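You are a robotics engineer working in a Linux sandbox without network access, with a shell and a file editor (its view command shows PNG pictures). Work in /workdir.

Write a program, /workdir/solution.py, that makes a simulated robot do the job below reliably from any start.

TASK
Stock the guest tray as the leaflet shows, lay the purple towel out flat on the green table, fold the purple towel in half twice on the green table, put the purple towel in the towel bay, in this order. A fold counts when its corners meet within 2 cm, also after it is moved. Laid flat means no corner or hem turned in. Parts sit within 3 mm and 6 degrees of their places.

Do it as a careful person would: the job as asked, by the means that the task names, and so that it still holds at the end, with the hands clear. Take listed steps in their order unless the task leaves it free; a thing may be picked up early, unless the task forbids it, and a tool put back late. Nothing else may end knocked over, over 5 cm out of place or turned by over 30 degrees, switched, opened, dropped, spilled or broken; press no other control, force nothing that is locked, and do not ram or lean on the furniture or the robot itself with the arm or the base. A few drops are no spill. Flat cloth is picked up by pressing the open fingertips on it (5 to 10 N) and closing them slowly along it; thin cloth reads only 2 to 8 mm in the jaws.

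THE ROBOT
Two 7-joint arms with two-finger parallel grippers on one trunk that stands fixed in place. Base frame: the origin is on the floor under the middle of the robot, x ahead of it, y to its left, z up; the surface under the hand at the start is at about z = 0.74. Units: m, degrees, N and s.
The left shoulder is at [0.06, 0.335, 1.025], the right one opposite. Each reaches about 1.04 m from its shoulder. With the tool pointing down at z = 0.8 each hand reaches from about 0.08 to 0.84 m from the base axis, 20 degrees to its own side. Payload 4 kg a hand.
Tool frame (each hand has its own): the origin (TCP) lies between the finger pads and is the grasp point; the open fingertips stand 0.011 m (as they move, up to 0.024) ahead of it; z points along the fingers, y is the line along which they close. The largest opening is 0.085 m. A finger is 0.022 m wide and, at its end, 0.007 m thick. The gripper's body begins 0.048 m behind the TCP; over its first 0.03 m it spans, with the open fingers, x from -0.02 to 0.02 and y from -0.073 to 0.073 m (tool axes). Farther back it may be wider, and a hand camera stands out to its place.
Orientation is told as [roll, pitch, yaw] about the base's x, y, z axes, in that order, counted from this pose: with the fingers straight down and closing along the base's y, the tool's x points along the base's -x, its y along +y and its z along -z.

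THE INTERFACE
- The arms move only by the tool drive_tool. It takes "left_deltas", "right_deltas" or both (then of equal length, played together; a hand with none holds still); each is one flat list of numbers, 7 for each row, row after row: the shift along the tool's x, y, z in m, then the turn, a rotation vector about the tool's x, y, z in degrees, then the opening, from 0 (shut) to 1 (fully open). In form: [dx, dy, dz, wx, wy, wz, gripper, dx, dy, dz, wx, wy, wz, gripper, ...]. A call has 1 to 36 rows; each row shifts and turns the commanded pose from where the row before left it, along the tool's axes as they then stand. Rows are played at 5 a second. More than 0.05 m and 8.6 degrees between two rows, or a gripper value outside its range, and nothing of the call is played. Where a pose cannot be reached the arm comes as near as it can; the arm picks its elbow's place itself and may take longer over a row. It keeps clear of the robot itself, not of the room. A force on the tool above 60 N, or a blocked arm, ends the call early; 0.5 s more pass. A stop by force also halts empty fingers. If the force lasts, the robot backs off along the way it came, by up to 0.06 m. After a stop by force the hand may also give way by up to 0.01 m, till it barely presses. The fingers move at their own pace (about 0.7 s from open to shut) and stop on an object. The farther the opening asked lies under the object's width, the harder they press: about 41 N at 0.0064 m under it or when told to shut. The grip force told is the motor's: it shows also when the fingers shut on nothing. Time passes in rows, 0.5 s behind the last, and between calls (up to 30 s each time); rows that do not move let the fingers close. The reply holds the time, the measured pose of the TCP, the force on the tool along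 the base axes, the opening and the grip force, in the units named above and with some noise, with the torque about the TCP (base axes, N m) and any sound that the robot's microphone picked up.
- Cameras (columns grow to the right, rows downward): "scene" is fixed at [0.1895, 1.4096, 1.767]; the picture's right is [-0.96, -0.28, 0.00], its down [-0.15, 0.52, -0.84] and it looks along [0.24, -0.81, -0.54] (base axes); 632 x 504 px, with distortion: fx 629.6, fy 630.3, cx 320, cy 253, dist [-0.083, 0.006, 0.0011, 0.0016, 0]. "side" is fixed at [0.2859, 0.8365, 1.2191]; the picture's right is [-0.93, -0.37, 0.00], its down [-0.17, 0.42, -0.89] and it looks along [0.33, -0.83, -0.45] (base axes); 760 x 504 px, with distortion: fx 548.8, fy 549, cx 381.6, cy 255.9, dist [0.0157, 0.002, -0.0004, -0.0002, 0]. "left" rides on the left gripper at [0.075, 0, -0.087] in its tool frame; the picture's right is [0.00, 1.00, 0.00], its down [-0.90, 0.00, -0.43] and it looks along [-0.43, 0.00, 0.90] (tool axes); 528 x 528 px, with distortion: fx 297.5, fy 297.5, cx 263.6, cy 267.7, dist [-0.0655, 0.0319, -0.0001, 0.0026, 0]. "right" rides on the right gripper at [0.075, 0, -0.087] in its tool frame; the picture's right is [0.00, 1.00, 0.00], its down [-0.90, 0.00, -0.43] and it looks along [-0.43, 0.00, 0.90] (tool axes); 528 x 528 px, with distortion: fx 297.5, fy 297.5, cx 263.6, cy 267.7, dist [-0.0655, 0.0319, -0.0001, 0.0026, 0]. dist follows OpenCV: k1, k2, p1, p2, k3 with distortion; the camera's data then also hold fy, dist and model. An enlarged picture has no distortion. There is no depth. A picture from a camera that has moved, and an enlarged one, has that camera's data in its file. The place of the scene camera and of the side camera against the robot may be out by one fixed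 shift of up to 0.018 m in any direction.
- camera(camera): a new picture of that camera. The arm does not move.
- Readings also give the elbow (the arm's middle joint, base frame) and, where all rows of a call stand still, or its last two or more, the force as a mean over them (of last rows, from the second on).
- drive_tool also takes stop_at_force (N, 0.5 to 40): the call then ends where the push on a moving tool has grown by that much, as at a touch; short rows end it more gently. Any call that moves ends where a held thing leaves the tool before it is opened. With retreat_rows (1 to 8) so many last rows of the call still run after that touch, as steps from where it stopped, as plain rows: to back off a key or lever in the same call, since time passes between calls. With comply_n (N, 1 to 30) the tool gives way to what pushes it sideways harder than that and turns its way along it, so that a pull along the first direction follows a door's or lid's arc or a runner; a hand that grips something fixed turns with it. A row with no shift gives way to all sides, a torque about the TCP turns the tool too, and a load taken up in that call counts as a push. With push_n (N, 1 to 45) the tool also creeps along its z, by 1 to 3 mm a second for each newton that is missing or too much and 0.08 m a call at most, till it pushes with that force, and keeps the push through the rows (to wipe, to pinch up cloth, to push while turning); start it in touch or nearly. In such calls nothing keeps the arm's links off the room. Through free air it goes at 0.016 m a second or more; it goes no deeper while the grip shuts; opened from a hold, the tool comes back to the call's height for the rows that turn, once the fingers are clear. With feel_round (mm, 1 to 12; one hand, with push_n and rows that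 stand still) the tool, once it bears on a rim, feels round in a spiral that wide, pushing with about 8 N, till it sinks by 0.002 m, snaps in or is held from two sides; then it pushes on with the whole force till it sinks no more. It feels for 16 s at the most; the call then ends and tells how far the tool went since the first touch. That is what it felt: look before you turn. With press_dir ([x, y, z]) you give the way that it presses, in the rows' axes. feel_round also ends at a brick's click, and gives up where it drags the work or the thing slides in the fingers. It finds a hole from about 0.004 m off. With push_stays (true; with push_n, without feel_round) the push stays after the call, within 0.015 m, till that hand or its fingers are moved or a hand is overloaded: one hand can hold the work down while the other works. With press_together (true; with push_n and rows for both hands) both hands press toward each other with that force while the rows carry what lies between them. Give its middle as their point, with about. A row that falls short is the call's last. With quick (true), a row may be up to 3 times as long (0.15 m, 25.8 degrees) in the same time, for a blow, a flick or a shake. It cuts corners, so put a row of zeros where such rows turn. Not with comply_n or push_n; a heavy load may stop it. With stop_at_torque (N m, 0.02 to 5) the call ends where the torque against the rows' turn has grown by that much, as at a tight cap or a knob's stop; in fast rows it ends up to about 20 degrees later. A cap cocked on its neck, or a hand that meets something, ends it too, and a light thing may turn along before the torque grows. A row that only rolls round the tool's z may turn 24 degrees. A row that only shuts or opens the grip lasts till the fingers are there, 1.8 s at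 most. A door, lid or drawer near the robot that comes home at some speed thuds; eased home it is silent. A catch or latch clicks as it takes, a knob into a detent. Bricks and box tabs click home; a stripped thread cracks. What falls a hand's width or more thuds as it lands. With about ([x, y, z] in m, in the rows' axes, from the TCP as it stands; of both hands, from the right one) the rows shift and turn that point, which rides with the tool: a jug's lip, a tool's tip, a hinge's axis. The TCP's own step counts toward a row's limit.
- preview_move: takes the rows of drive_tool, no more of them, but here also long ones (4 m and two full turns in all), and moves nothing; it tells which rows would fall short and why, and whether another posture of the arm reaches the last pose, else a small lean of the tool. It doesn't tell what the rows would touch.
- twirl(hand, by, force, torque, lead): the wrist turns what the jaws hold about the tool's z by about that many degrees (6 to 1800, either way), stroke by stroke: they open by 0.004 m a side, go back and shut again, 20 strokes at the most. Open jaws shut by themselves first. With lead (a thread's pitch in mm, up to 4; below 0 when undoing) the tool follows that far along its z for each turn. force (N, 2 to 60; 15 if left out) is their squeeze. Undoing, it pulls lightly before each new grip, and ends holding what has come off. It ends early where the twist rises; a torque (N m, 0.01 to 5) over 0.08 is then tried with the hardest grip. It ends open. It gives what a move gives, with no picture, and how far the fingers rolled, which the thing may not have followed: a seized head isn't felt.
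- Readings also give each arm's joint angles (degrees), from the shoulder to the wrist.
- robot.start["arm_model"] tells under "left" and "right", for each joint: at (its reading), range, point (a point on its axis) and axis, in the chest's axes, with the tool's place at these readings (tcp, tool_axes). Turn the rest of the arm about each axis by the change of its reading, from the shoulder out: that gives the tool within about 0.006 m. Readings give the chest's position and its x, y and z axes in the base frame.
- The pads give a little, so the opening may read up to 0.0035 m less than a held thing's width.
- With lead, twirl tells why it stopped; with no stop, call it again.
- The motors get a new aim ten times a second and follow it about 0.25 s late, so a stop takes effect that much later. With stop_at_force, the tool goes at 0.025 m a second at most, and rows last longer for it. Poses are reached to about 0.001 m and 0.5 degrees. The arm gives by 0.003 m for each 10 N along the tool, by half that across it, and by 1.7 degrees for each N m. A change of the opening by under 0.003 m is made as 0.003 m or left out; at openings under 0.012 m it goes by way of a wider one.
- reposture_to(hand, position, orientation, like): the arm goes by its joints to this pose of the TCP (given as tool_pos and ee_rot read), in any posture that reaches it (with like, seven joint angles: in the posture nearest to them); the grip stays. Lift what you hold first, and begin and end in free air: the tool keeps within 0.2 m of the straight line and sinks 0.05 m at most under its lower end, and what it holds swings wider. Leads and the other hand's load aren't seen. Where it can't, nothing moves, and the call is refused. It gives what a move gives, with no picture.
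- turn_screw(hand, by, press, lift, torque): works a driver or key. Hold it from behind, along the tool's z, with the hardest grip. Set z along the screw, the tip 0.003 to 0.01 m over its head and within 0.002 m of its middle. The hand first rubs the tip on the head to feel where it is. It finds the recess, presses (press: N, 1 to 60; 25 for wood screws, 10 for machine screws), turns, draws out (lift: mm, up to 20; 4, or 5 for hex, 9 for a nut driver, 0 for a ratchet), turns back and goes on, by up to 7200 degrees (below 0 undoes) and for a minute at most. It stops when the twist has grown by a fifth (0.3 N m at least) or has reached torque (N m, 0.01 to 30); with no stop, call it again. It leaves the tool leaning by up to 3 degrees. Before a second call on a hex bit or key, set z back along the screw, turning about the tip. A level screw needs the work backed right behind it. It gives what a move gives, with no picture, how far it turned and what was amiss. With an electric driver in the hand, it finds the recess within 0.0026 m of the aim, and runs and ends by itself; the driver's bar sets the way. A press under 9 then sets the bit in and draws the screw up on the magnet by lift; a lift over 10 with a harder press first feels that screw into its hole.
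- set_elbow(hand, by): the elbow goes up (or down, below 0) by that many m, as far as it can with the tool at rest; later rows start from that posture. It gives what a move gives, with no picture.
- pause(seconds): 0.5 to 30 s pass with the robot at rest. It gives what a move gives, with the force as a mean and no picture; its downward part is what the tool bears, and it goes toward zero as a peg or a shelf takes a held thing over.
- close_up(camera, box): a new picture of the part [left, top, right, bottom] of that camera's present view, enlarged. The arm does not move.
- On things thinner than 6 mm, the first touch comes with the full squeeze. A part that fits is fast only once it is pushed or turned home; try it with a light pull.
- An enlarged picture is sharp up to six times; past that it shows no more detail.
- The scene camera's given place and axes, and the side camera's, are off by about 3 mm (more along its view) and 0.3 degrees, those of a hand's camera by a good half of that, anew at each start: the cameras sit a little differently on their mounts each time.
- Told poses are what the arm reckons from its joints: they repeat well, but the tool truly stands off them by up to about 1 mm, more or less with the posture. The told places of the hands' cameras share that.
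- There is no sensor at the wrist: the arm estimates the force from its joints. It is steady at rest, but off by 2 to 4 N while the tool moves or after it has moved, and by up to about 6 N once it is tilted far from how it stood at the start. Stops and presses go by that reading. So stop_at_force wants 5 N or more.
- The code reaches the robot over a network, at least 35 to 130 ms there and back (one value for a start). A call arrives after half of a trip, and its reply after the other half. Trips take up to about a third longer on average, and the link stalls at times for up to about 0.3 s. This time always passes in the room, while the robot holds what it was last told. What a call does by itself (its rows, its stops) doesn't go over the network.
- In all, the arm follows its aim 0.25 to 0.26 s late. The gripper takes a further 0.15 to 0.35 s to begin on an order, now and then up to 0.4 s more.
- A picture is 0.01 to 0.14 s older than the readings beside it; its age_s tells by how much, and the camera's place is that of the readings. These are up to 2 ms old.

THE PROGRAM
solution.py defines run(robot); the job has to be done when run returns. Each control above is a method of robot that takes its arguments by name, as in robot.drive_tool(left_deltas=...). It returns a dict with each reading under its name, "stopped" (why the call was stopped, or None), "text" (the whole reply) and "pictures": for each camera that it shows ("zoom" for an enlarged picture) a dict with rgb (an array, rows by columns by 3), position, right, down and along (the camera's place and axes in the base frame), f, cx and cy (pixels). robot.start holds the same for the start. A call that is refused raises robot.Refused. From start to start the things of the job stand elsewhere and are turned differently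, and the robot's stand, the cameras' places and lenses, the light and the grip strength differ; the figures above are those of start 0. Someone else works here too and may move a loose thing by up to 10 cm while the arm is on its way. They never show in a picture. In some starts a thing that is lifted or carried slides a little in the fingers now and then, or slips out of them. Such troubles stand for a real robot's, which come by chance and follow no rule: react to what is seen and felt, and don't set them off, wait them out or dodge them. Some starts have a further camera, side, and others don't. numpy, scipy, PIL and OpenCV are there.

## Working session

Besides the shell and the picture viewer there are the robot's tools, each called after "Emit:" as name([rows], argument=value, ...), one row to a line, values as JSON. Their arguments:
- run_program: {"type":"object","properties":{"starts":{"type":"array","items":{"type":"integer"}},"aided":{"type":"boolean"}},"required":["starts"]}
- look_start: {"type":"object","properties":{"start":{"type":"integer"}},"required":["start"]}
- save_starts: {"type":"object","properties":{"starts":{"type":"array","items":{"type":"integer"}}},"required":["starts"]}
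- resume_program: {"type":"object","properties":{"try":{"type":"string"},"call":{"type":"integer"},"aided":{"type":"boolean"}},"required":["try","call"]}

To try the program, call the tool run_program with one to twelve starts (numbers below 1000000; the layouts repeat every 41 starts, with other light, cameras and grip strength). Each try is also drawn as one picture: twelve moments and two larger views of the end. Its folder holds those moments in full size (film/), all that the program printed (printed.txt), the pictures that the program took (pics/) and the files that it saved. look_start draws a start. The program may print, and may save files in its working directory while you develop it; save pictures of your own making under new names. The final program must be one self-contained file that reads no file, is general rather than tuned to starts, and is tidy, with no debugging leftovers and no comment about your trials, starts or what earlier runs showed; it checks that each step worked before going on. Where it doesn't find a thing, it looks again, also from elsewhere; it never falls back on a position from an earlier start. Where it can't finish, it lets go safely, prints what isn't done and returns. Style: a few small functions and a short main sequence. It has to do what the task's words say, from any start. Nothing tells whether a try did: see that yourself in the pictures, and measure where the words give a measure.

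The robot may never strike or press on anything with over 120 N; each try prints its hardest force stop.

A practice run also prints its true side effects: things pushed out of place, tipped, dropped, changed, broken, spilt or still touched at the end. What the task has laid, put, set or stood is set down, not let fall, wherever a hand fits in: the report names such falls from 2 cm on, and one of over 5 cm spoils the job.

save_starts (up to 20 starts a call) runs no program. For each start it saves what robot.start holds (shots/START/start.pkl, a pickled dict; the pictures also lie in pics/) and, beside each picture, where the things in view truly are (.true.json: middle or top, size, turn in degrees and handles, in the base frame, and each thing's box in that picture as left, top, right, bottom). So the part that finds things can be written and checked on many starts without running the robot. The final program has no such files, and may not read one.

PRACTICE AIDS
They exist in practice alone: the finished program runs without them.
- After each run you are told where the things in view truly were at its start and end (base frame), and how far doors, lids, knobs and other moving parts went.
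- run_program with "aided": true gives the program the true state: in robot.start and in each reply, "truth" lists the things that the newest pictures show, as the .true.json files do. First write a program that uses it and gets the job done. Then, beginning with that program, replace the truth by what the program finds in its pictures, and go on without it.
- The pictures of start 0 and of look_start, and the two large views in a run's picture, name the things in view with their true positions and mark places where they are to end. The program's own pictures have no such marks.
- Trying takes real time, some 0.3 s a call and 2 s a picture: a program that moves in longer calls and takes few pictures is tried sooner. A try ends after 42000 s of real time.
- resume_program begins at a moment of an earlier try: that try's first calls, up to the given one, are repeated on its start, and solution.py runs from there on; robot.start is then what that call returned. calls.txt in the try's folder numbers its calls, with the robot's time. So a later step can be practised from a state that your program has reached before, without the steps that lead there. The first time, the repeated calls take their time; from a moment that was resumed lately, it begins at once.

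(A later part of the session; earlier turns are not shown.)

View /workdir/view/a.png

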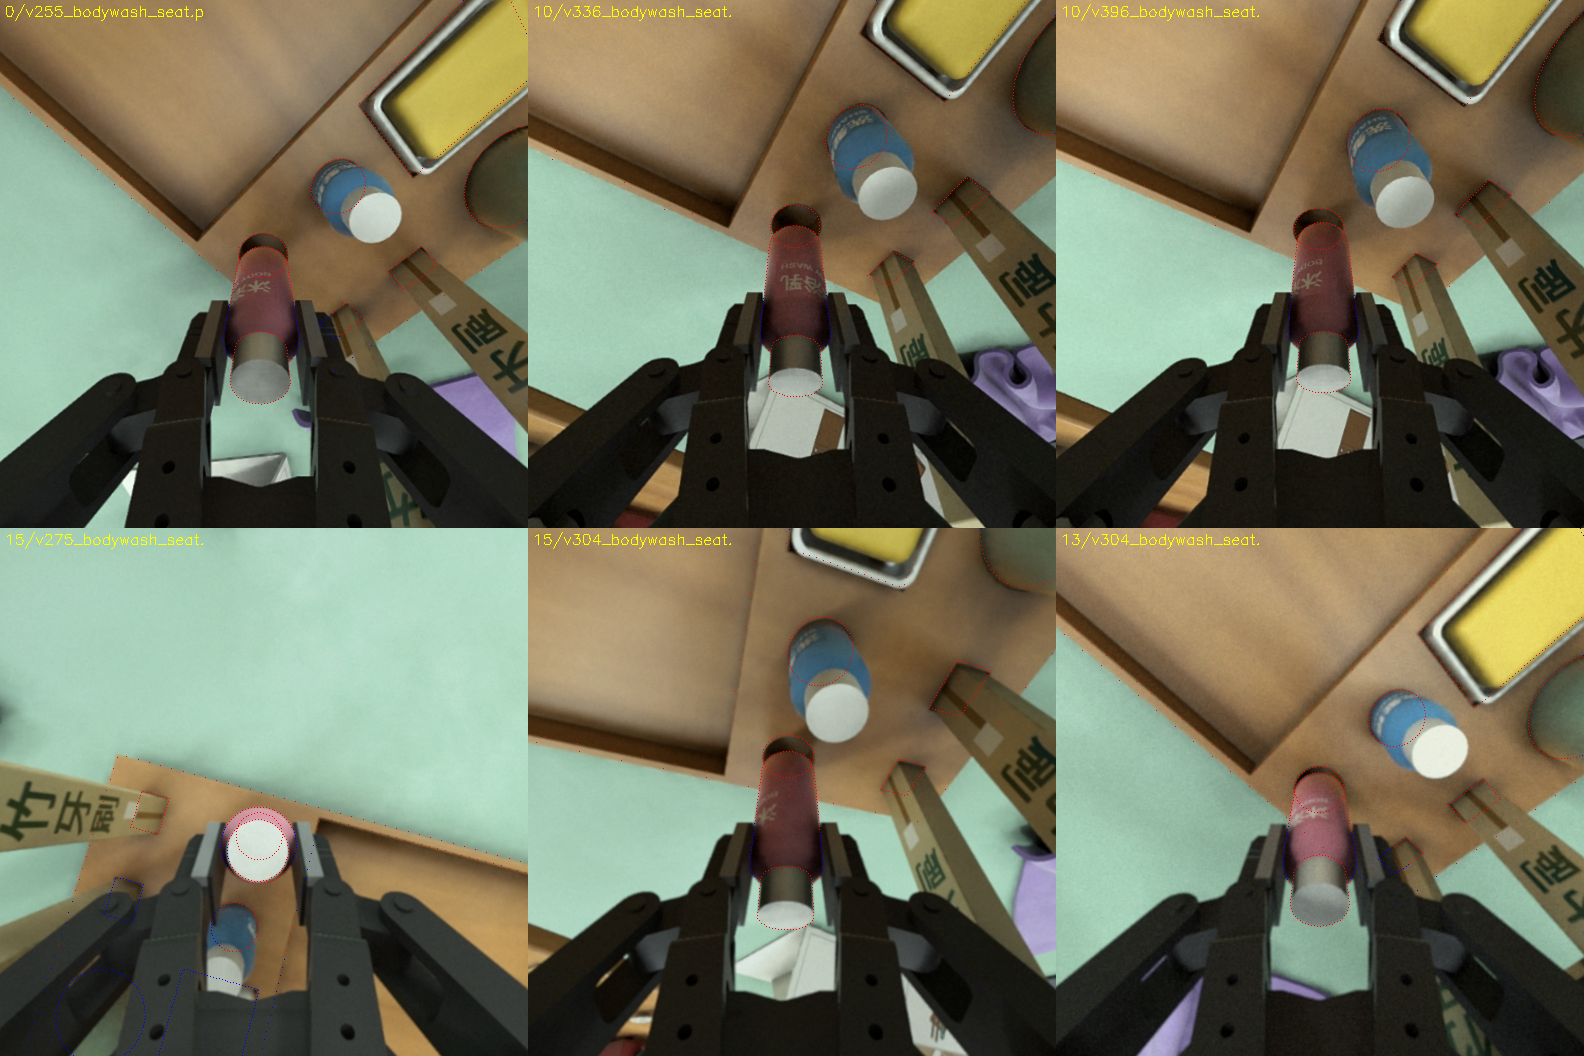

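```bash
cd /workdir && grep -nE "Trouble|stopped|GAVE|TRUTH|lowered|relay|\] seat |set down|check" runs/035_start24/log.txt | cut -c1-200 | sed -n 1,125p
```

```text
12:[12 10 78] relay cup left 0.01 [488. 140. 740.] yaw 0.0 tilt 0.0 grip [ 0.   0.  70.4] yaw -150.0 tilt 180.0
18:[21 34 141] set down -0.0 [-0.5, -0.1, 4.1]
19:[23 38 154] relay cup left 0.01 [488. 140. 740.] yaw 0.0 tilt 0.0 grip [ 0.   0.  70.4] yaw -150.0 tilt 180.0
25:[32 54 211] set down -0.3 [-0.4, -0.5, 2.1]
26:[34 58 226] relay cup left 0.01 [488. 140. 740.] yaw 0.0 tilt 0.0 grip [ 0.   0.  70.4] yaw -150.0 tilt 180.0
32:[43 73 295] set down -0.2 [-2.1, -1.3, 2.4]
33:[45 78 312] relay cup left 0.01 [488. 140. 740.] yaw 0.0 tilt 0.0 grip [ 0.   0.  70.4] yaw -150.0 tilt 180.0
39:[54 93 373] set down -0.2 [-1.9, -0.3, 2.4]
40:[56 97 388] Trouble: Trouble('the cup could not be stood up')
52:[66 104 437] relay cup left 0.23 [484. 120. 740.] yaw 0.0 tilt 0.0 grip [ 0.   0.  70.4] yaw -60.0 tilt 180.0
58:[75 124 498] set down -0.1 [0.3, -0.4, 2.1]
59:[77 129 520] relay cup left 0.01 [484. 120. 740.] yaw 0.0 tilt 0.0 grip [ 0.   0.  70.4] yaw -150.0 tilt 180.0
65:[86 144 576] set down -0.2 [-0.7, -1.3, 2.7]
66:[88 148 589] relay cup left 0.01 [484. 120. 740.] yaw 0.0 tilt 0.0 grip [ 0.   0.  70.4] yaw -150.0 tilt 180.0
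72:[97 163 645] set down 0.1 [-1.8, -2.8, 1.2]
73:[99 168 663] relay cup left 0.01 [484. 120. 740.] yaw 0.0 tilt 0.0 grip [ 0.   0.  70.4] yaw -150.0 tilt 180.0
79:[108 183 733] set down -0.0 [-0.5, -1.6, 2.9]
80:[110 187 747] Trouble: Trouble('the cup could not be stood up')
92:[120 195 795] relay cup left 0.21 [488. 140. 740.] yaw 0.0 tilt 0.0 grip [ 0.   0.  70.4] yaw -150.0 tilt 180.0
98:[129 214 847] set down -0.4 [-0.7, -0.5, 1.0]
99:[131 218 859] relay cup left 0.01 [488. 140. 740.] yaw 0.0 tilt 0.0 grip [ 0.   0.  70.4] yaw -150.0 tilt 180.0
105:[140 233 913] set down 0.3 [-0.1, 0.4, 2.1]
106:[142 238 924] relay cup left 0.01 [488. 140. 740.] yaw 0.0 tilt 0.0 grip [ 0.   0.  70.4] yaw -150.0 tilt 180.0
112:[151 253 969] set down 0.2 [-0.9, -1.6, 2.0]
113:[153 258 979] relay cup left 0.01 [488. 140. 740.] yaw 0.0 tilt 0.0 grip [ 0.   0.  70.4] yaw -150.0 tilt 180.0
119:[162 273 1040] set down -0.3 [-1.6, -1.7, 1.3]
120:[164 277 1050] Trouble: Trouble('the cup could not be stood up')
131:[174 285 1092] relay cup left 0.02 [488. 140. 740.] yaw 0.0 tilt 0.0 grip [ 0.   0.  70.4] yaw -135.0 tilt 180.0
135:[180 299 1122] stopped: stopped in row 6 (left hand): the held thing left the tool; the commanded pose is now the measured one []
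136:[180 299 1122] Trouble: Trouble('stopped in row 6 (left hand): the held thing left the tool; the commanded pose is now the measured one')
148:[192 310 1168] relay cup left 0.2 [488. 140. 740.] yaw 0.0 tilt 0.0 grip [ 0.   0.  70.4] yaw -60.0 tilt 180.0
154:[201 330 1218] set down -0.3 [-1.2, 0.2, 1.8]
155:[203 335 1231] relay cup left 0.01 [488. 140. 740.] yaw 0.0 tilt 0.0 grip [ 0.   0.  70.4] yaw -150.0 tilt 180.0
161:[212 350 1281] set down -0.4 [-0.2, 2.2, 0.3]
162:[214 354 1294] relay cup left 0.01 [488. 140. 740.] yaw 0.0 tilt 0.0 grip [ 0.   0.  70.4] yaw -150.0 tilt 180.0
168:[223 369 1347] set down 0.1 [-0.1, -1.0, 0.6]
169:[225 374 1359] relay cup left 0.01 [488. 140. 740.] yaw 0.0 tilt 0.0 grip [ 0.   0.  70.4] yaw -150.0 tilt 180.0
175:[234 389 1407] set down -0.0 [-0.9, -1.0, 2.5]
176:[236 393 1418] Trouble: Trouble('the cup could not be stood up')
177:[236 393 1418] GAVE UP seat the cup
189:[246 401 1452] relay lid left 0.02 [ 476. -140.  740.] yaw 15.0 tilt 0.0 grip [ 0.   0.  39.1] yaw -165.0 tilt 180.0
195:[255 424 1508] set down -0.2 [-0.6, -0.4, 2.4]
196:[257 430 1520] seat lid 1.28 grip [-5.3  3.1 40.2] yaw 150.0 tilt 165.0
208:[269 452 1576] lowered lid -8.4 [ 1.8 -0.2  8.2] r[ 0.2  0.2 -0.3] [-1.8, -0.4, -1.5] [-4.6, 64.3, -34.9, 43.1, 38.7, 65.9, 152.9]
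209:[270 453 1580] TRUTH moved green cup lid [0.81, -0.27, 0.772] -74.0 12
210:[274 455 1587] check lid 0.16 [79, 31, 63] 1.7 one view [79, 34, 62] 1.5 TRUE err [ 8.3  1.3 71.3] yaw -74.0 tilt 12 z 0.772
211:[274 455 1587] Trouble: Trouble('the lid does not sit in its place')
222:[286 466 1632] Trouble: Trouble('neither hand can get at the lid')
233:[296 482 1670] relay lid right 2.19 [ 476. -140.  740.] yaw 15.0 tilt 0.0 grip [-8.3  8.3 39.2] yaw 135.0 tilt 150.0
239:[305 503 1722] set down 0.8 [-1.3, 1.0, -1.6]
240:[306 504 1726] seat lid 1.23 grip [-5.3  3.1 40.2] yaw 150.0 tilt 165.0
254:[319 526 1787] lowered lid -8.3 [1.9 0.2 8. ] r[-0.2 -0.3  0. ] [-2.0, 0.1, -0.8] [-7.8, 66.1, -45.8, 44.8, 49.6, 67.1, 148.3]
255:[324 530 1797] check lid 0.17 [82, 38, 59] 0.7 one view [81, 38, 60] 1.1 TRUE err [ 7.6  4.9 71.9] yaw -69.0 tilt 7 z 0.771
256:[324 530 1797] Trouble: Trouble('the lid does not sit in its place')
267:[336 540 1839] relay lid right 3.37 [ 476. -140.  740.] yaw 0.0 tilt 0.0 grip [-8.3  8.3 39.2] yaw 135.0 tilt 150.0
271:[342 558 1875] stopped: stopped in row 10 (right hand): the held thing left the tool; the commanded pose is now the measured one []
272:[342 558 1875] Trouble: Trouble('stopped in row 10 (right hand): the held thing left the tool; the commanded pose is now the measured one')
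283:[354 568 1915] relay lid right 2.39 [ 476. -140.  740.] yaw 0.0 tilt 0.0 grip [ 4.3 -4.3 40.2] yaw -45.0 tilt 165.0
286:[356 578 1932] Trouble: Trouble('the lid lies otherwise than it seemed')
287:[356 578 1932] GAVE UP seat the lid
299:[368 594 1987] relay toothbrush box left 0.28 [ 476. -140.  740.] yaw 90.0 tilt 0.0 grip [  0.    0.  149.4] yaw 180.0 tilt 180.0
308:[380 622 2060] set down -3.7 [-0.7, 1.7, 6.5]
309:[382 630 2077] seat toothbrush box 1.27 grip [  0.    5.9 148.5] yaw 90.0 tilt 165.0
322:[394 651 2152] lowered toothbrush box 19.6 [ -5.2   0.2 -18.8] r[0.  0.3 0.1] [-1.7, 1.6, -1.1] [-13.6, 61.9, -46.9, 41.1, 46.0, 73.1, 157.4]
328:[399 658 2191] lowered toothbrush box -0.2 [-0.4 -0.7  0.4] r[ 0.2  0.  -0. ] [-1.5, 0.1, -0.8] [-14.1, 62.6, -45.9, 43.9, 46.4, 69.7, 156.2]
329:[404 663 2214] check toothbrush box 0.86 [-5, -6, -3] 0.4 one view [-5, -8, -6] 0.4 TRUE err [-1.1  0.1 -0.3] yaw -96.0 tilt 0 z 0.825
330:[405 663 2216] relay toothbrush box left 0.25 [ 476. -140.  740.] yaw 90.0 tilt 0.0 grip [  0.    0.  149.4] yaw 180.0 tilt 180.0
338:[418 692 2325] set down 0.2 [-0.7, -0.2, 0.5]
339:[420 697 2340] seat toothbrush box 3.7 grip [  0.    5.9 148.5] yaw 90.0 tilt 165.0
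352:[432 720 2433] lowered toothbrush box -1.3 [-1.3  0.6  1.6] r[-0.1 -0.2 -0.3] [-1.7, -1.1, 0.1] [-19.9, 62.2, -45.7, 45.4, 44.3, 68.4, 161.7]
353:[437 724 2453] check toothbrush box 0.85 [-3, 6, -3] 0.5 one view [4, 6, -3] 0.2 TRUE err [-0.7 -0.3 -0.3] yaw -96.0 tilt 0 z 0.825
355:[438 724 2457] relay soap dish left 2.18 [ 471.5 -147.8  777. ] yaw 60.0 tilt 90.0 grip [-4.9  0.  29.3] yaw 180.0 tilt 165.0
361:[448 751 2533] set down 0.2 [-2.6, 0.5, 2.3]
362:[450 756 2548] relay soap dish left 3.29 [472.5  51.8 777. ] yaw -120.0 tilt 90.0 grip [-4.9  0.  29.3] yaw 180.0 tilt 165.0
370:[461 785 2625] set down 0.2 [2.4, -2.1, 0.7]
371:[463 794 2648] relay soap dish left 3.11 [ 471.5 -147.8  777. ] yaw 60.0 tilt 90.0 grip [-8.7  0.  27.5] yaw 180.0 tilt 150.0
379:[474 824 2753] set down -0.1 [-2.5, -1.1, 0.1]
382:[477 832 2782] relay soap dish left 3.29 [472.5  51.8 777. ] yaw -120.0 tilt 90.0 grip [-4.9  0.  29.3] yaw 180.0 tilt 165.0
391:[488 860 2873] set down 0.5 [3.3, 1.5, 0.2]
392:[490 869 2894] Trouble: Trouble('the soap dish could not be stood up')
401:[500 877 2932] relay soap dish left 3.02 [ 471.5 -147.8  777. ] yaw 60.0 tilt 90.0 grip [-4.9  0.  29.3] yaw 180.0 tilt 165.0
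409:[512 913 3042] set down 0.2 [-3.6, -1.3, 2.6]
412:[515 921 3071] relay soap dish left 3.29 [472.5  47.8 777. ] yaw -120.0 tilt 90.0 grip [-4.9  0.  29.3] yaw 180.0 tilt 165.0
420:[526 950 3144] set down 0.4 [3.3, -0.9, 0.5]
421:[528 959 3165] relay soap dish left 3.11 [ 471.5 -147.8  777. ] yaw 60.0 tilt 90.0 grip [-8.7  0.  27.5] yaw 180.0 tilt 150.0
429:[539 988 3256] set down -0.3 [-3.8, -2.3, 2.4]
432:[542 996 3278] relay soap dish left 3.29 [472.5  47.8 777. ] yaw -120.0 tilt 90.0 grip [-4.9  0.  29.3] yaw 180.0 tilt 165.0
441:[553 1025 3363] set down 0.3 [1.9, -0.4, -1.0]
442:[555 1034 3384] Trouble: Trouble('the soap dish could not be stood up')
451:[565 1041 3417] relay soap dish left 3.13 [ 471.5 -147.8  777. ] yaw 60.0 tilt 90.0 grip [-8.7  0.  27.5] yaw 180.0 tilt 150.0
459:[576 1075 3501] set down 0.0 [-3.8, -0.8, 2.2]
462:[579 1082 3523] relay soap dish left 3.29 [472.5  51.8 777. ] yaw -120.0 tilt 90.0 grip [-4.9  0.  29.3] yaw 180.0 tilt 165.0
470:[590 1111 3604] set down 2.4 [3.1, -1.3, -0.3]
471:[592 1120 3627] relay soap dish left 3.11 [ 471.5 -147.8  777. ] yaw 60.0 tilt 90.0 grip [-8.7  0.  27.5] yaw 180.0 tilt 150.0
479:[603 1150 3712] set down -0.0 [-2.2, -0.8, 2.3]
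482:[606 1158 3731] relay soap dish left 3.29 [472.5  51.8 777. ] yaw -120.0 tilt 90.0 grip [-4.9  0.  29.3] yaw 180.0 tilt 165.0
491:[617 1186 3808] set down 0.8 [3.3, -3.1, -1.3]
492:[619 1195 3831] Trouble: Trouble('the soap dish could not be stood up')
502:[629 1202 3871] relay soap dish left 3.11 [ 471.5 -147.8  777. ] yaw 60.0 tilt 90.0 grip [-8.7  0.  27.5] yaw 180.0 tilt 150.0
510:[640 1235 3988] set down -0.2 [-2.8, -1.5, 2.1]
513:[643 1243 4015] relay soap dish left 3.29 [472.5  51.8 777. ] yaw -120.0 tilt 90.0 grip [-4.9  0.  29.3] yaw 180.0 tilt 165.0
521:[654 1271 4091] set down 0.4 [3.1, -0.6, 0.0]
522:[656 1280 4113] relay soap dish left 3.11 [ 471.5 -147.8  777. ] yaw 60.0 tilt 90.0 grip [-8.7  0.  27.5] yaw 180.0 tilt 150.0
530:[667 1310 4201] set down -0.3 [-2.5, -1.5, 1.6]
533:[670 1318 4220] relay soap dish left 3.29 [472.5  51.8 777. ] yaw -120.0 tilt 90.0 grip [-4.9  0.  29.3] yaw 180.0 tilt 165.0
541:[681 1346 4297] set down 0.2 [1.6, -0.5, 0.8]
542:[683 1355 4319] Trouble: Trouble('the soap dish could not be stood up')
552:[693 1363 4351] relay soap dish left 3.33 [ 471.5 -147.8  777. ] yaw 60.0 tilt 90.0 grip [-4.9  0.  29.3] yaw 180.0 tilt 165.0
560:[704 1398 4433] set down 0.8 [-3.7, -0.2, 1.0]
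563:[707 1407 4456] relay soap dish left 3.29 [472.5  51.8 777. ] yaw -120.0 tilt 90.0 grip [-4.9  0.  29.3] yaw 180.0 tilt 165.0
571:[718 1435 4535] set down 0.7 [2.2, -1.3, -0.2]
572:[720 1444 4558] relay soap dish left 3.11 [ 471.5 -147.8  777. ] yaw 60.0 tilt 90.0 grip [-8.7  0.  27.5] yaw 180.0 tilt 150.0
580:[731 1475 4639] set down -1.9 [-3.8, -0.7, 1.4]
583:[734 1483 4659] relay soap dish left 3.29 [472.5  51.8 777. ] yaw -120.0 tilt 90.0 grip [-4.9  0.  29.3] yaw 180.0 tilt 165.0
591:[745 1511 4732] set down 0.3 [2.1, -1.7, 1.2]
592:[747 1520 4750] Trouble: Trouble('the soap dish could not be stood up')
593:[747 1520 4750] GAVE UP seat the soap dish
603:[757 1529 4778] relay soap left 0.16 [ 476. -140.  740.] yaw 75.0 tilt 0.0 grip [ 0.   0.  37.4] yaw 180.0 tilt 180.0
609:[767 1552 4826] set down 0.2 [-0.3, -2.1, 0.7]
610:[769 1558 4838] seat soap 2.45 grip [ 0.   0.  33.1] yaw 90.0 tilt 180.0
624:[782 1578 4900] lowered soap 19.8 [ -2.6   0.7 -19.7] r[-0.2 -0.8  0. ] [-2.1, -0.6, -0.6] [-1.3, 65.6, -21.9, 40.9, 20.8, 75.0, 160.4]
630:[787 1584 4922] lowered soap 15.7 [ -0.4   0.4 -15.7] r[-0.1 -0.1 -0.1] [-1.1, -1.5, -0.2] [-1.4, 65.4, -22.0, 41.4, 20.8, 75.5, 160.4]
637:[792 1590 4946] lowered soap 18.1 [  2.  -0. -18.] r[ 0.  -0.2 -0.1] [-1.1, 0.2, 0.2] [3.8, 81.1, -19.0, 3.5, 17.2, 103.5, 168.1]
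644:[797 1594 4961] lowered soap 19.8 [  6.2   0.1 -19.1] r[ 0.  -2.1 -0.6] [-3.0, -0.5, -0.5] [3.9, 81.9, -16.9, 1.2, 14.9, 105.3, 168.6]
650:[802 1599 4976] lowered soap 18.4 [  6.   -1.  -17.6] r[-0.3 -1.6 -0.3] [-2.3, 1.3, -1.2] [3.6, 81.3, -17.1, 1.9, 14.6, 105.5, 168.2]
```

View /workdir/runs/035_start24/film.png

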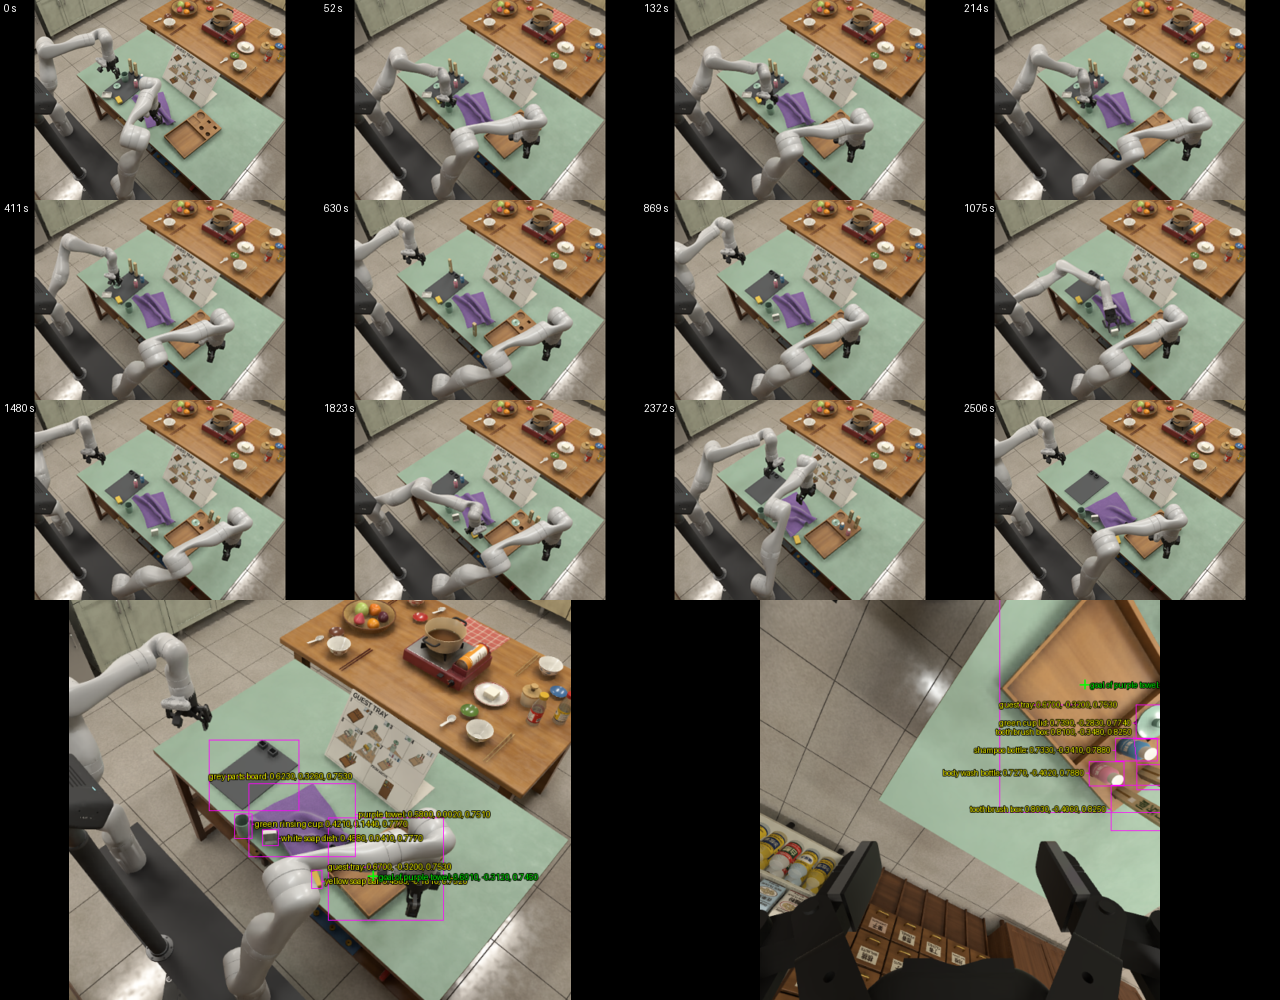

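```bash
cd /workdir && sed -n 281,300p runs/035_start15/log.txt | cut -c1-220; sed -n 392,410p runs/035_start15/calls.txt | cut -c1-200; grep -n -B12 -A3 "left hand fell short \[" runs/035_start24/log.txt | cut -c1-220 | head -50
```

```text
[393 738 2731] update tray 0.68 [ 502.4 -133.2  738.8] yaw 62.2 tilt 0.1
[393 738 2732] update board 0.88 [572.2 232.1 738.4] yaw 89.3 tilt 0.4
[393 738 2734] update body wash 0.66 [416.5 -65.4 765.6] yaw 2.4 tilt 1.8
[396 746 2758] TOWEL look [[599, 91], [351, 129], [422, -6], [683, -56]] [250 152 265 169] 0.0407
[396 746 2758]    true [[685, -58, 743], [462, 130, 743], [345, 124, 736], [434, -9, 803]] 0.43 0.803
[396 746 2759] flat spot 0.0013 [360. 376. 740.] yaw -15.0 tilt 0.0
[397 749 2769] stopped: the left hand fell short ['left hand out of reach, approached as far as the arm can: row 5 (row 5: the arm would meet the other arm; short by 0.021 m and 2.0 degrees)']
[397 749 2769] Trouble: Trouble('the left hand fell short')
[399 752 2780] stopped: the left hand fell short ['left hand out of reach, approached as far as the arm can: row 3 (row 3: the arm would meet the other arm; short by 0.006 m and 0.0 degrees)']
[399 752 2780] Trouble: Trouble('the left hand fell short')
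[401 754 2790] stopped: the left hand fell short ['left hand out of reach, approached as far as the arm can: row 1 (row 1: the arm would meet the other arm; short by 0.017 m and 0.0 degrees)']
[401 754 2790] Trouble: Trouble('the left hand fell short')
[403 756 2798] stopped: the left hand fell short ['left hand out of reach, approached as far as the arm can: row 1 (row 1: the arm would meet the other arm; short by 0.017 m and 0.0 degrees)']
[403 756 2798] Trouble: Trouble('the left hand fell short')
[405 758 2805] stopped: the left hand fell short ['left hand out of reach, approached as far as the arm can: row 1 (row 1: the arm would meet the other arm; short by 0.017 m and 0.0 degrees)']
[405 758 2805] Trouble: Trouble('the left hand fell short')
[405 758 2805] GAVE UP lay the towel flat and fold it
[407 760 2811] stopped: the left hand fell short ['left hand out of reach, approached as far as the arm can: row 1 (row 1: the arm would meet the other arm; short by 0.017 m and 0.0 degrees)']
[408 761 2815] stopped: stopped in row 4 (left hand): the force on the tool passed its limit at 60 N (the readings are from after the stop); the commanded pose is now the measured one []
[408 761 2815] Trouble: Trouble('stopped in row 4 (left hand): the force on the tool passed its limit at 60 N (the readings are from after the stop); the commanded pose is now the measured one')
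392 737.8 s camera
393 737.9 s camera
394 746.4 s drive_tool
395 746.5 s camera
396 746.6 s camera
397 749.4 s drive_tool
398 750.7 s drive_tool
399 751.9 s drive_tool
400 753.3 s drive_tool
401 754.1 s drive_tool
402 755.3 s drive_tool
403 756.1 s drive_tool
404 757.4 s drive_tool
405 758.2 s drive_tool
406 759.0 s drive_tool
407 759.8 s drive_tool
408 761.1 s drive_tool
409 764.9 s drive_tool
410 765.0 s camera
962-[1136 2138 6683] flat spot 0.0174 [592.   8. 740.] yaw 0.0 tilt 0.0
963-[1139 2146 6730] TOWEL pinched [('left', 0.0064, [-2.4, 1.7, 6.1], array([0.5981, 0.1374, 0.7663]), np.float64(0.0427), [11.1, 51.2, -15.0, 84.6, 18.0, 41.4, 75.7]), ('right', 0.006, [-4.8, 1.2, 7.4], array([ 0.5197,
964-[1139 2146 6730]    true [[787, 85, 743], [569, 183, 743], [516, -75, 744], [646, -178, 758]] 0.59 0.781
965-[1140 2150 6772] TRUTH moved green rinsing cup [0.43, 0.137, 0.777] -105.0 0
966-[1140 2150 6772] TRUTH moved yellow soap bar [0.459, -0.172, 0.752] 61.0 0
967-[1140 2150 6772] TOWEL laid 
968-[1140 2150 6772]    true [[757, 115, 743], [458, 151, 743], [482, -144, 753], [670, -170, 748]] 0.72 0.787
969-[1141 2154 6798] TOWEL let go 
970-[1141 2154 6798]    true [[757, 115, 743], [447, 157, 743], [458, -140, 756], [670, -170, 748]] 0.77 0.787
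971-[1144 2156 6805] TOWEL look [[757, 114], [450, 158], [449, -146], [666, -178]] [310 304 219 306] 0.0771
972-[1144 2156 6805]    true [[757, 115, 743], [447, 157, 743], [458, -140, 756], [670, -170, 748]] 0.77 0.787
973-[1144 2156 6805] flat spot 0.0174 [592.   8. 740.] yaw 0.0 tilt 0.0
974:[1146 2161 6816] stopped: the left hand fell short []
975-[1146 2161 6816] Trouble: Trouble('the left hand fell short')
976:[1148 2165 6840] stopped: the left hand fell short []
977-[1148 2165 6840] Trouble: Trouble('the left hand fell short')
978-[1161 2179 6891] update tray 0.8 [ 669.7 -319.9  739.2] yaw -96.5 tilt 0.1
979-[1161 2179 6891] update board 0.92 [621.8 325.4 738.8] yaw 91.5 tilt 0.5
--
984-[1164 2186 6907] TOWEL look [[756, 115], [451, 158], [450, -145], [670, -174]] [307 303 222 300] 0.0763
985-[1164 2186 6907]    true [[757, 115, 743], [448, 157, 743], [457, -140, 756], [670, -170, 748]] 0.77 0.787
986-[1164 2186 6907] flat spot 0.0172 [592.   8. 740.] yaw 0.0 tilt 0.0
987-[1167 2195 6958] TOWEL pinched [('left', 0.008, [-1.5, -1.0, 7.2], array([0.4936, 0.0981, 0.7661]), np.float64(0.0428), [23.0, 43.7, -9.8, 101.9, 17.8, 31.3, 45.2]), ('right', 0.0096, [-4.0, 1.1, 6.2], array([ 0.4873
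988-[1167 2195 6958]    true [[757, 115, 743], [456, 137, 743], [485, -140, 756], [671, -170, 747]] 0.72 0.787
989-[1168 2198 6977] TOWEL laid 
990-[1168 2198 6977]    true [[757, 115, 743], [453, 147, 747], [480, -144, 765], [669, -170, 750]] 0.73 0.79
991-[1169 2201 7001] TOWEL let go 
992-[1169 2201 7001]    true [[757, 115, 743], [448, 159, 744], [453, -144, 767], [670, -170, 750]] 0.77 0.788
993-[1172 2203 7007] TOWEL look [[756, 114], [450, 161], [443, -151], [666, -178]] [309 312 224 305] 0.0768
994-[1172 2203 7007]    true [[757, 115, 743], [448, 159, 744], [453, -144, 767], [670, -170, 750]] 0.77 0.788
995-[1172 2203 7008] flat spot 0.0172 [592.   8. 740.] yaw 0.0 tilt 0.0
996:[1174 2208 7018] stopped: the left hand fell short []
997-[1174 2208 7018] Trouble: Trouble('the left hand fell short')
998:[1176 2212 7047] stopped: the left hand fell short []
999-[1176 2212 7047] Trouble: Trouble('the left hand fell short')
1000-[1189 2226 7101] update tray 0.78 [ 669.  -320.   739.6] yaw -96.4 tilt 0.0
1001-[1189 2226 7101] update board 0.92 [622.3 326.1 738.3] yaw 91.6 tilt 0.4
```

```bash
cd /workdir && python3 dev/fl.py 035 2>&1 | cut -c1-200 | grep -v "^$" | head -90
```

```text
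# 035_start0
 f1 w ['0.0044', '0.004'] B,C onward: pinch [-3,-1] turn [-3,-1] rel [-3,-1] | A-B0,D-C0 held [[-46,14],[-44,3]] end [[-2,9],[-1,3]]
 f2 w ['0.0072'] pinch AB [[-5,14,19],[-31,6,0]] held-C0 [[6,-9,55],[-10,-63,29],[0,0,0],[1,1,12]] end-C0 [[9,14],[2,13],[0,-1],[2,1]]
  look AB CD AD BC AC BD [7, 3, 15, 14, 18, 12] z [9, 21, 3, 8]  stowed AB CD AD BC AC BD [6, 8, 10, 17, 16, 9] z [17, 24, 8, 13]
  [255 466 1666] Trouble: Trouble('the tray is no longer where it was')
# 035_start10
 f1 w ['0.0061', '0.0065'] B,C onward: pinch [-5,-2] turn [-2,5] rel [-9,5] | A-B0,D-C0 held [[-44,13],[-45,2]] end [[-41,-5],[-7,0]]
 f2 w ['0.0084'] pinch AB [[17,17,1],[-14,2,0]] held-C0 [[-3,-28,46],[-11,-76,32],[0,0,0],[-11,1,19]] end-C0 [[2,-11],[6,-13],[0,0],[-7,2]]
  look AB CD AD BC AC BD [4, 7, 16, 14, 12, 20] z [16, 27, 3, 12]  stowed AB CD AD BC AC BD [9, 12, 3, 16, 14, 11] z [16, 31, 8, 11]
  [216 372 1430] stopped: stopped in row 5 (right hand): the held thing left the tool; the commanded pose is now the measured one []
  [216 372 1430] Trouble: Trouble('stopped in row 5 (right hand): the held thing left the tool; the commanded pose is now the measured one')
  [234 399 1503] stopped: stopped in row 10 (right hand): the held thing left the tool; the commanded pose is now the measured one []
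  [234 399 1503] Trouble: Trouble('stopped in row 10 (right hand): the held thing left the tool; the commanded pose is now the measured one')
  [252 430 1630] stopped: stopped in row 24 (right hand): the held thing left the tool; the commanded pose is now the measured one []
  [252 430 1630] Trouble: Trouble('stopped in row 24 (right hand): the held thing left the tool; the commanded pose is now the measured one')
  [282 479 1768] stopped: stopped in row 30 (right hand): the held thing left the tool; the commanded pose is now the measured one []
  [282 479 1768] Trouble: Trouble('stopped in row 30 (right hand): the held thing left the tool; the commanded pose is now the measured one')
  [336 589 2112] Trouble: Trouble('the tray is no longer where it was')
  [366 655 2341] Trouble: Trouble('the tray is no longer where it was')
  [396 712 2518] Trouble: Trouble('the tray is no longer where it was')
  [424 768 2672] Trouble: Trouble('the tray is no longer where it was')
  [452 817 2840] stopped: stopped in row 5 (right hand): the held thing left the tool; the commanded pose is now the measured one []
  [452 817 2840] Trouble: Trouble('stopped in row 5 (right hand): the held thing left the tool; the commanded pose is now the measured one')
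  [511 957 3862] Trouble: Trouble('the towel does not lie flat')
# 035_start11
 f1 w ['0.0044', '0.0044'] B,C onward: pinch [-2,-1] turn [-2,-1] rel [-2,-1] | A-B0,D-C0 held [[-47,13],[-44,2]] end [[-6,8],[-1,2]]
 f2 w ['0.0067'] pinch AB [[-3,12,5],[-24,5,0]] held-C0 [[2,-21,50],[-14,-89,23],[0,0,0],[0,1,17]] end-C0 [[7,-2],[3,-10],[0,0],[3,2]]
  look AB CD AD BC AC BD [9, 4, 6, 10, 7, 12] z [13, 27, 3, 9]  stowed AB CD AD BC AC BD [6, 12, 3, 12, 10, 9] z [18, 31, 8, 12]
# 035_start13
 f1 w ['0.0048', '0.0044'] B,C onward: pinch [1,0] turn [2,1] rel [2,3] | A-B0,D-C0 held [[-49,14],[-46,5]] end [[-5,6],[-2,4]]
 f2 w ['0.0067'] pinch AB [[-5,18,19],[-27,3,0]] held-C0 [[-2,-23,59],[-13,-84,23],[1,1,0],[-4,3,17]] end-C0 [[-1,7],[4,-2],[1,1],[-1,4]]
  look AB CD AD BC AC BD [10, 4, 3, 4, 6, 8] z [13, 21, 3, 8]  stowed AB CD AD BC AC BD [11, 10, 4, 7, 7, 15] z [17, 25, 8, 12]
  [275 484 1747] Trouble: Trouble('the tray is no longer where it was')
  [304 535 1887] Trouble: Trouble('the tray is no longer where it was')
# 035_start15
  look AB CD AD BC AC BD [292, 160, 256, 117, 386, 142] z [3, 3, -4, 63]  stowed AB CD AD BC AC BD [292, 160, 256, 117, 386, 142] z [3, 3, -4, 63]
  [275 522 1886] Trouble: Trouble('the tray is no longer where it was')
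  [304 576 2056] Trouble: Trouble('the tray is no longer where it was')
  [333 631 2231] Trouble: Trouble('the tray is no longer where it was')
  [363 691 2439] Trouble: Trouble('the tray is no longer where it was')
  [365 700 2528] stopped: stopped in row 4 (right hand): the force on the tool passed its limit at 77 N (the readings are from after the stop); the commanded pose is now the measured one []
  [382 726 2656] Trouble: Trouble('the body wash is no longer where it was')
  [397 749 2769] stopped: the left hand fell short ['left hand out of reach, approached as far as the arm can: row 5 (row 5: the arm would meet the other arm; short by 0.021 m and 2.0 degrees)']
  [397 749 2769] Trouble: Trouble('the left hand fell short')
  [399 752 2780] stopped: the left hand fell short ['left hand out of reach, approached as far as the arm can: row 3 (row 3: the arm would meet the other arm; short by 0.006 m and 0.0 degrees)']
  [399 752 2780] Trouble: Trouble('the left hand fell short')
  [401 754 2790] stopped: the left hand fell short ['left hand out of reach, approached as far as the arm can: row 1 (row 1: the arm would meet the other arm; short by 0.017 m and 0.0 degrees)']
  [401 754 2790] Trouble: Trouble('the left hand fell short')
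  [403 756 2798] stopped: the left hand fell short ['left hand out of reach, approached as far as the arm can: row 1 (row 1: the arm would meet the other arm; short by 0.017 m and 0.0 degrees)']
  [403 756 2798] Trouble: Trouble('the left hand fell short')
  [405 758 2805] stopped: the left hand fell short ['left hand out of reach, approached as far as the arm can: row 1 (row 1: the arm would meet the other arm; short by 0.017 m and 0.0 degrees)']
  [405 758 2805] Trouble: Trouble('the left hand fell short')
  [407 760 2811] stopped: the left hand fell short ['left hand out of reach, approached as far as the arm can: row 1 (row 1: the arm would meet the other arm; short by 0.017 m and 0.0 degrees)']
  [408 761 2815] stopped: stopped in row 4 (left hand): the force on the tool passed its limit at 60 N (the readings are from after the stop); the commanded pose is now the measured one []
  [408 761 2815] Trouble: Trouble('stopped in row 4 (left hand): the force on the tool passed its limit at 60 N (the readings are from after the stop); the commanded pose is now the measured one')
  [420 775 2855] Trouble: Trouble('the towel is not folded in half')
  [432 791 2907] Trouble: Trouble('the towel is not folded in half')
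  [444 806 2960] Trouble: Trouble('the towel is not folded in half')
  [456 819 3000] Trouble: Trouble('the towel is not folded in half')
  [470 836 3054] Trouble: Trouble('the towel is not folded in half twice')
  [484 857 3110] Trouble: Trouble('the towel is not folded in half twice')
  [498 874 3150] Trouble: Trouble('the towel is not folded in half twice')
  [512 891 3198] Trouble: Trouble('the towel is not folded in half twice')
  [526 908 3249] Trouble: Trouble('the towel is not folded in half twice')
  [537 924 3297] Trouble: Trouble('the towel does not lie within the bay')
  [548 940 3344] Trouble: Trouble('the towel does not lie within the bay')
  [559 952 3380] Trouble: Trouble('the towel does not lie within the bay')
  [570 966 3418] Trouble: Trouble('the towel does not lie within the bay')
  [581 981 3464] Trouble: Trouble('the towel does not lie within the bay')
# 035_start20
 f1 w ['0.0045', '0.004'] B,C onward: pinch [0,-4] turn [0,-4] rel [0,-3] | A-B0,D-C0 held [[-49,17],[-45,4]] end [[-1,12],[-2,3]]
 f2 w ['0.0075'] pinch AB [[0,21,21],[-22,1,0]] held-C0 [[1,-25,59],[-16,-88,26],[0,0,0],[2,0,12]] end-C0 [[2,6],[7,-3],[0,0],[3,0]]
  look AB CD AD BC AC BD [10, 3, 6, 8, 6, 5] z [13, 24, 3, 8]  stowed AB CD AD BC AC BD [12, 6, 3, 6, 9, 9] z [19, 28, 8, 13]
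  [59 113 430] stopped: stopped in row 8 (right hand): the held thing left the tool; the commanded pose is now the measured one []
  [59 113 430] Trouble: Trouble('stopped in row 8 (right hand): the held thing left the tool; the commanded pose is now the measured one')
  [174 295 1132] Trouble: Trouble('the toothbrush box would not go into its seat')
  [220 379 1379] stopped: stopped in row 5 (left hand): the held thing left the tool; the commanded pose is now the measured one []
  [220 379 1379] Trouble: Trouble('stopped in row 5 (left hand): the held thing left the tool; the commanded pose is now the measured one')
  [352 616 2108] Trouble: Trouble('the tray is no longer where it was')
# 035_start24
  look AB CD AD BC AC BD [308, 236, 299, 303, 405, 404] z [3, 34, 17, 15]  stowed AB CD AD BC AC BD [308, 236, 299, 303, 405, 404] z [3, 34, 17, 15]
  [56 97 388] Trouble: Trouble('the cup could not be stood up')
  [110 187 747] Trouble: Trouble('the cup could not be stood up')
  [164 277 1050] Trouble: Trouble('the cup could not be stood up')
  [180 299 1122] stopped: stopped in row 6 (left hand): the held thing left the tool; the commanded pose is now the measured one []
  [180 299 1122] Trouble: Trouble('stopped in row 6 (left hand): the held thing left the tool; the commanded pose is now the measured one')
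  [236 393 1418] Trouble: Trouble('the cup could not be stood up')
  [274 455 1587] Trouble: Trouble('the lid does not sit in its place')
  [286 466 1632] Trouble: Trouble('neither hand can get at the lid')
  [324 530 1797] Trouble: Trouble('the lid does not sit in its place')
```

```bash
cd /workdir && awk '/^\[1[3-7][0-9] /' runs/035_start20/log.txt | cut -c1-215 | grep -v "\] tray 0.*xx" | sed -n 1,75p
```

```text
[130 231 883] grip toothbrush box 0.018 0.0175 15.4 [-0.1  0.1  0.1] r[-0.1  0.3 -0.1] [9.6, 45.6, 9.5, 65.7, -7.6, 69.3, 93.9]
[132 238 910] in hand toothbrush box 0.76 [-0.3  0.4  0. ] r[-0.1  0.2  0. ] | slid 0.78 [-0.7  0.6  1.8] r[-0.2  0.7 -0. ]
[132 238 910]    exp TRUE err [ 0.4 -0.8  0.2] yaw -90.0 tilt 0 z 0.842 fit [ 0.2 -0.3  0.2] y slid [ 0.2  0.9 -1.6] y
[134 241 925] set down -0.1 [-1.7, -0.1, 0.7]
[136 246 938] seat toothbrush box 2.25 grip [  6.   0. 149.] yaw 180.0 tilt 165.0
[138 249 946] close toothbrush box 0.91 [387.3  -7.7 742.5] yaw 90.4 tilt 0.3
[138 249 946]   level 0.9 [387.5  -7.9 740. ] yaw 90.6 tilt 0.0 TRUE err [-0.5  0.   0. ] yaw -90.0 tilt 0 z 0.82
[141 254 958] grip toothbrush box 0.018 0.0175 15.3 [0.2 0.1 0.5] r[0.  0.  0.2] [61.4, 38.2, 17.2, 85.4, -0.2, 68.5, -136.3]
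[144 264 997] in hand toothbrush box 0.6 [-0.5  0.3  0.1] r[ 0.1 -0.3  0. ] | slid 0.62 [-1.1  0.   0.9] r[ 0.1 -0.3  0. ]
[144 264 997]    exp TRUE err [0.3 0.2 2.2] yaw -41.0 tilt 0 z 0.863 fit [ 0.1 -0.1  2. ] y slid [-0.1  0.3  1.1] y
[144 264 997] tray 0.8 [ 583.  -527.3  740.1] yaw -41.1 tilt 0.0 moved [-3, -2]
[146 266 1003] in hand toothbrush box 0.62 [ 0.  -0.2  0.1] r[ 0.1 -0.   0. ] | slid 0.62 [-0.1 -0.2  0.3] r[0.1 0.  0. ]
[146 266 1003]    exp TRUE err [ 0.1 -0.6  2.1] yaw -41.0 tilt 0 z 0.852 fit [ 0.2 -0.6  2.1] y slid [ 0.2 -0.6  1.8] y
[146 266 1003] tray 0.8 [ 583.  -527.3  739.9] yaw -41.2 tilt 0.0 moved [0, 1]
[147 267 1007]    step [ 0.1  0.9 -0.1] r[-0.4  0.2  0.1]
[148 268 1010]    step [-0.5 -0.2  0.3] r[ 0.1 -0.2  0.2]
[149 270 1019] lowered toothbrush box 23.1 [  6.5  -0.5 -22.2] r[ 0.   0.2 -0.3] [-0.4, 0.1, 1.1] [-1.8, 47.6, 12.7, 60.3, -1.3, 59.6, -30.9]
[151 271 1026] in hand toothbrush box 0.55 [ 0.8 -0.2 -0. ] r[0.1 0.3 0. ] | slid 0.55 [-5.7 -0.5  5.9] r[-0.1 -0.5 -0. ]
[151 271 1026]    exp TRUE err [ 1.  -0.3  0. ] yaw -41.0 tilt 1 z 0.854 fit [ 1.3 -0.5  0.2] y slid [-1.1  2.3 -7.2] y
[151 271 1026] tray 0.79 [ 583.  -526.9  740. ] yaw -41.2 tilt 0.0 moved [-1, 4]
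[152 272 1030]    step [-1.5  0.2  0.1] r[ 0.2 -0.3 -0.3]
[153 273 1033]    step [ 0.9 -0.5 -0.3] r[0.  0.5 0.1]
[154 275 1042] lowered toothbrush box 20.8 [  6.   -0.3 -19.9] r[ 0.1 -0.2  0.1] [-0.8, -0.4, 1.5] [-2.2, 48.1, 12.6, 59.1, -1.8, 60.9, -31.0]
[156 276 1049] in hand toothbrush box 0.49 [ 0.2  0.2 -0.1] r[ 0. -0.  0.] | slid 0.61 [-4.3  0.1 -2.7] r[-0.1 -1.9 -0. ]
[156 276 1049]    exp TRUE err [ 1.8 -1.   0.1] yaw -41.0 tilt 2 z 0.854 fit [ 1.8 -1.3  0.2] y slid [0.2 0.4 1.5] yaw 
[156 276 1049] SLID
[156 276 1049] tray 0.8 [ 583.2 -527.3  740. ] yaw -41.1 tilt 0.0 moved [2, -4]
[157 277 1053]    step [ 0.2 -0.3 -0.6] r[ 0.1  0.1 -0.2]
[158 278 1056]    step [0.3 0.4 1. ] r[-0.3 -0.3  0.1]
[159 279 1065] lowered toothbrush box 22.5 [  6.4   0.  -21.6] r[-0.   0.1  0.2] [0.2, 0.1, 1.1] [-0.8, 46.7, 13.5, 62.7, -0.7, 56.9, -32.1]
[161 281 1071] in hand toothbrush box 0.64 [-0.5 -0.4 -0.2] r[-0.  -0.1  0. ] | slid 0.64 [-0.1 -0.3 -1.1] r[ 0.  -0.1  0. ]
[161 281 1071]    exp TRUE err [0.3 0.  0.5] yaw -41.0 tilt 0 z 0.854 fit [0.2 0.6 0.5] yaw  slid [0.3 0.4 1.5] yaw 
[161 281 1071] tray 0.83 [ 583.5 -527.1  739.9] yaw -41.1 tilt 0.0 moved [2, 2]
[162 282 1074]    step [-0.6 -0.4  0.3] r[ 0.1  0.1 -0.3]
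[163 283 1078]    step [-0.3 -0.   0.5] r[-0.   0.1  0.2]
[164 285 1088] lowered toothbrush box 21.0 [  6.1   0.5 -20.1] r[-0.3 -0.3  0.1] [-1.1, -0.2, 1.3] [-0.9, 47.1, 13.5, 61.8, -0.7, 57.9, -32.0]
[166 286 1094] in hand toothbrush box 0.55 [-0.7  0.1 -0.1] r[-0.1 -0.1 -0. ] | slid 0.62 [-0.1  0.3 -1.7] r[-0.  -0.4 -0. ]
[166 286 1094]    exp TRUE err [ 1.   0.8 -0.2] yaw -41.0 tilt 0 z 0.854 fit [ 0.6  1.2 -0.3] y slid [0.9 0.6 1.4] yaw 
[166 286 1094] tray 0.83 [ 583.6 -527.   739.9] yaw -41.1 tilt 0.0 moved [1, 1]
[167 287 1098]    step [-0.1  0.1 -0.1] r[-0.1 -0.   0.2]
[168 288 1101]    step [-0.3 -0.1 -0. ] r[-0.1 -0.   0.2]
[169 290 1110] lowered toothbrush box 21.1 [  6.2  -0.  -20.2] r[ 0.1 -0.  -0.3] [-2.0, 0.3, 2.6] [-1.1, 46.7, 13.3, 62.7, -0.8, 56.8, -31.4]
[171 291 1116] in hand toothbrush box 0.61 [-0.3  0.7 -0. ] r[-0.2 -0.3 -0. ] | slid 0.63 [ 0.1  0.6 -1.5] r[-0.2 -0.4 -0. ]
[171 291 1116]    exp TRUE err [ 0.5  0.1 -0.5] yaw -41.0 tilt 1 z 0.854 fit [ 0.3 -0.3 -0.5] y slid [ 0.4 -0.4  1. ] y
[171 291 1116] tray 0.83 [ 583.2 -527.1  739.9] yaw -41.1 tilt 0.0 moved [-4, -1]
[172 292 1119]    step [ 0.6 -0.6 -0.2] r[0.  0.1 0.3]
[173 293 1123]    step [ 0.7 -0.7 -0.1] r[ 0.3  0.1 -0.2]
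[174 295 1132] lowered toothbrush box 20.8 [  5.9   0.4 -19.9] r[-0.1 -0.   0.2] [-0.4, -0.1, 1.3] [-0.7, 46.5, 13.5, 63.3, -0.7, 56.2, -32.1]
[174 295 1132] Trouble: Trouble('the toothbrush box would not go into its seat')
[177 304 1170] in hand toothbrush box 0.69 [-0.2 -0.2 -0. ] r[ 0.  -0.2  0. ] | slid 0.69 [ 0.4 -0.2 -1.9] r[-0.  -0.4 -0. ]
[177 304 1170]    exp TRUE err [-0.6  0.9 -0.1] yaw -45.0 tilt 0 z 0.842 fit [-0.5  1.  -0.2] y slid [-0.3  0.9  1.9] y
[179 308 1181] set down -0.2 [-0.7, -0.8, 1.9]
```

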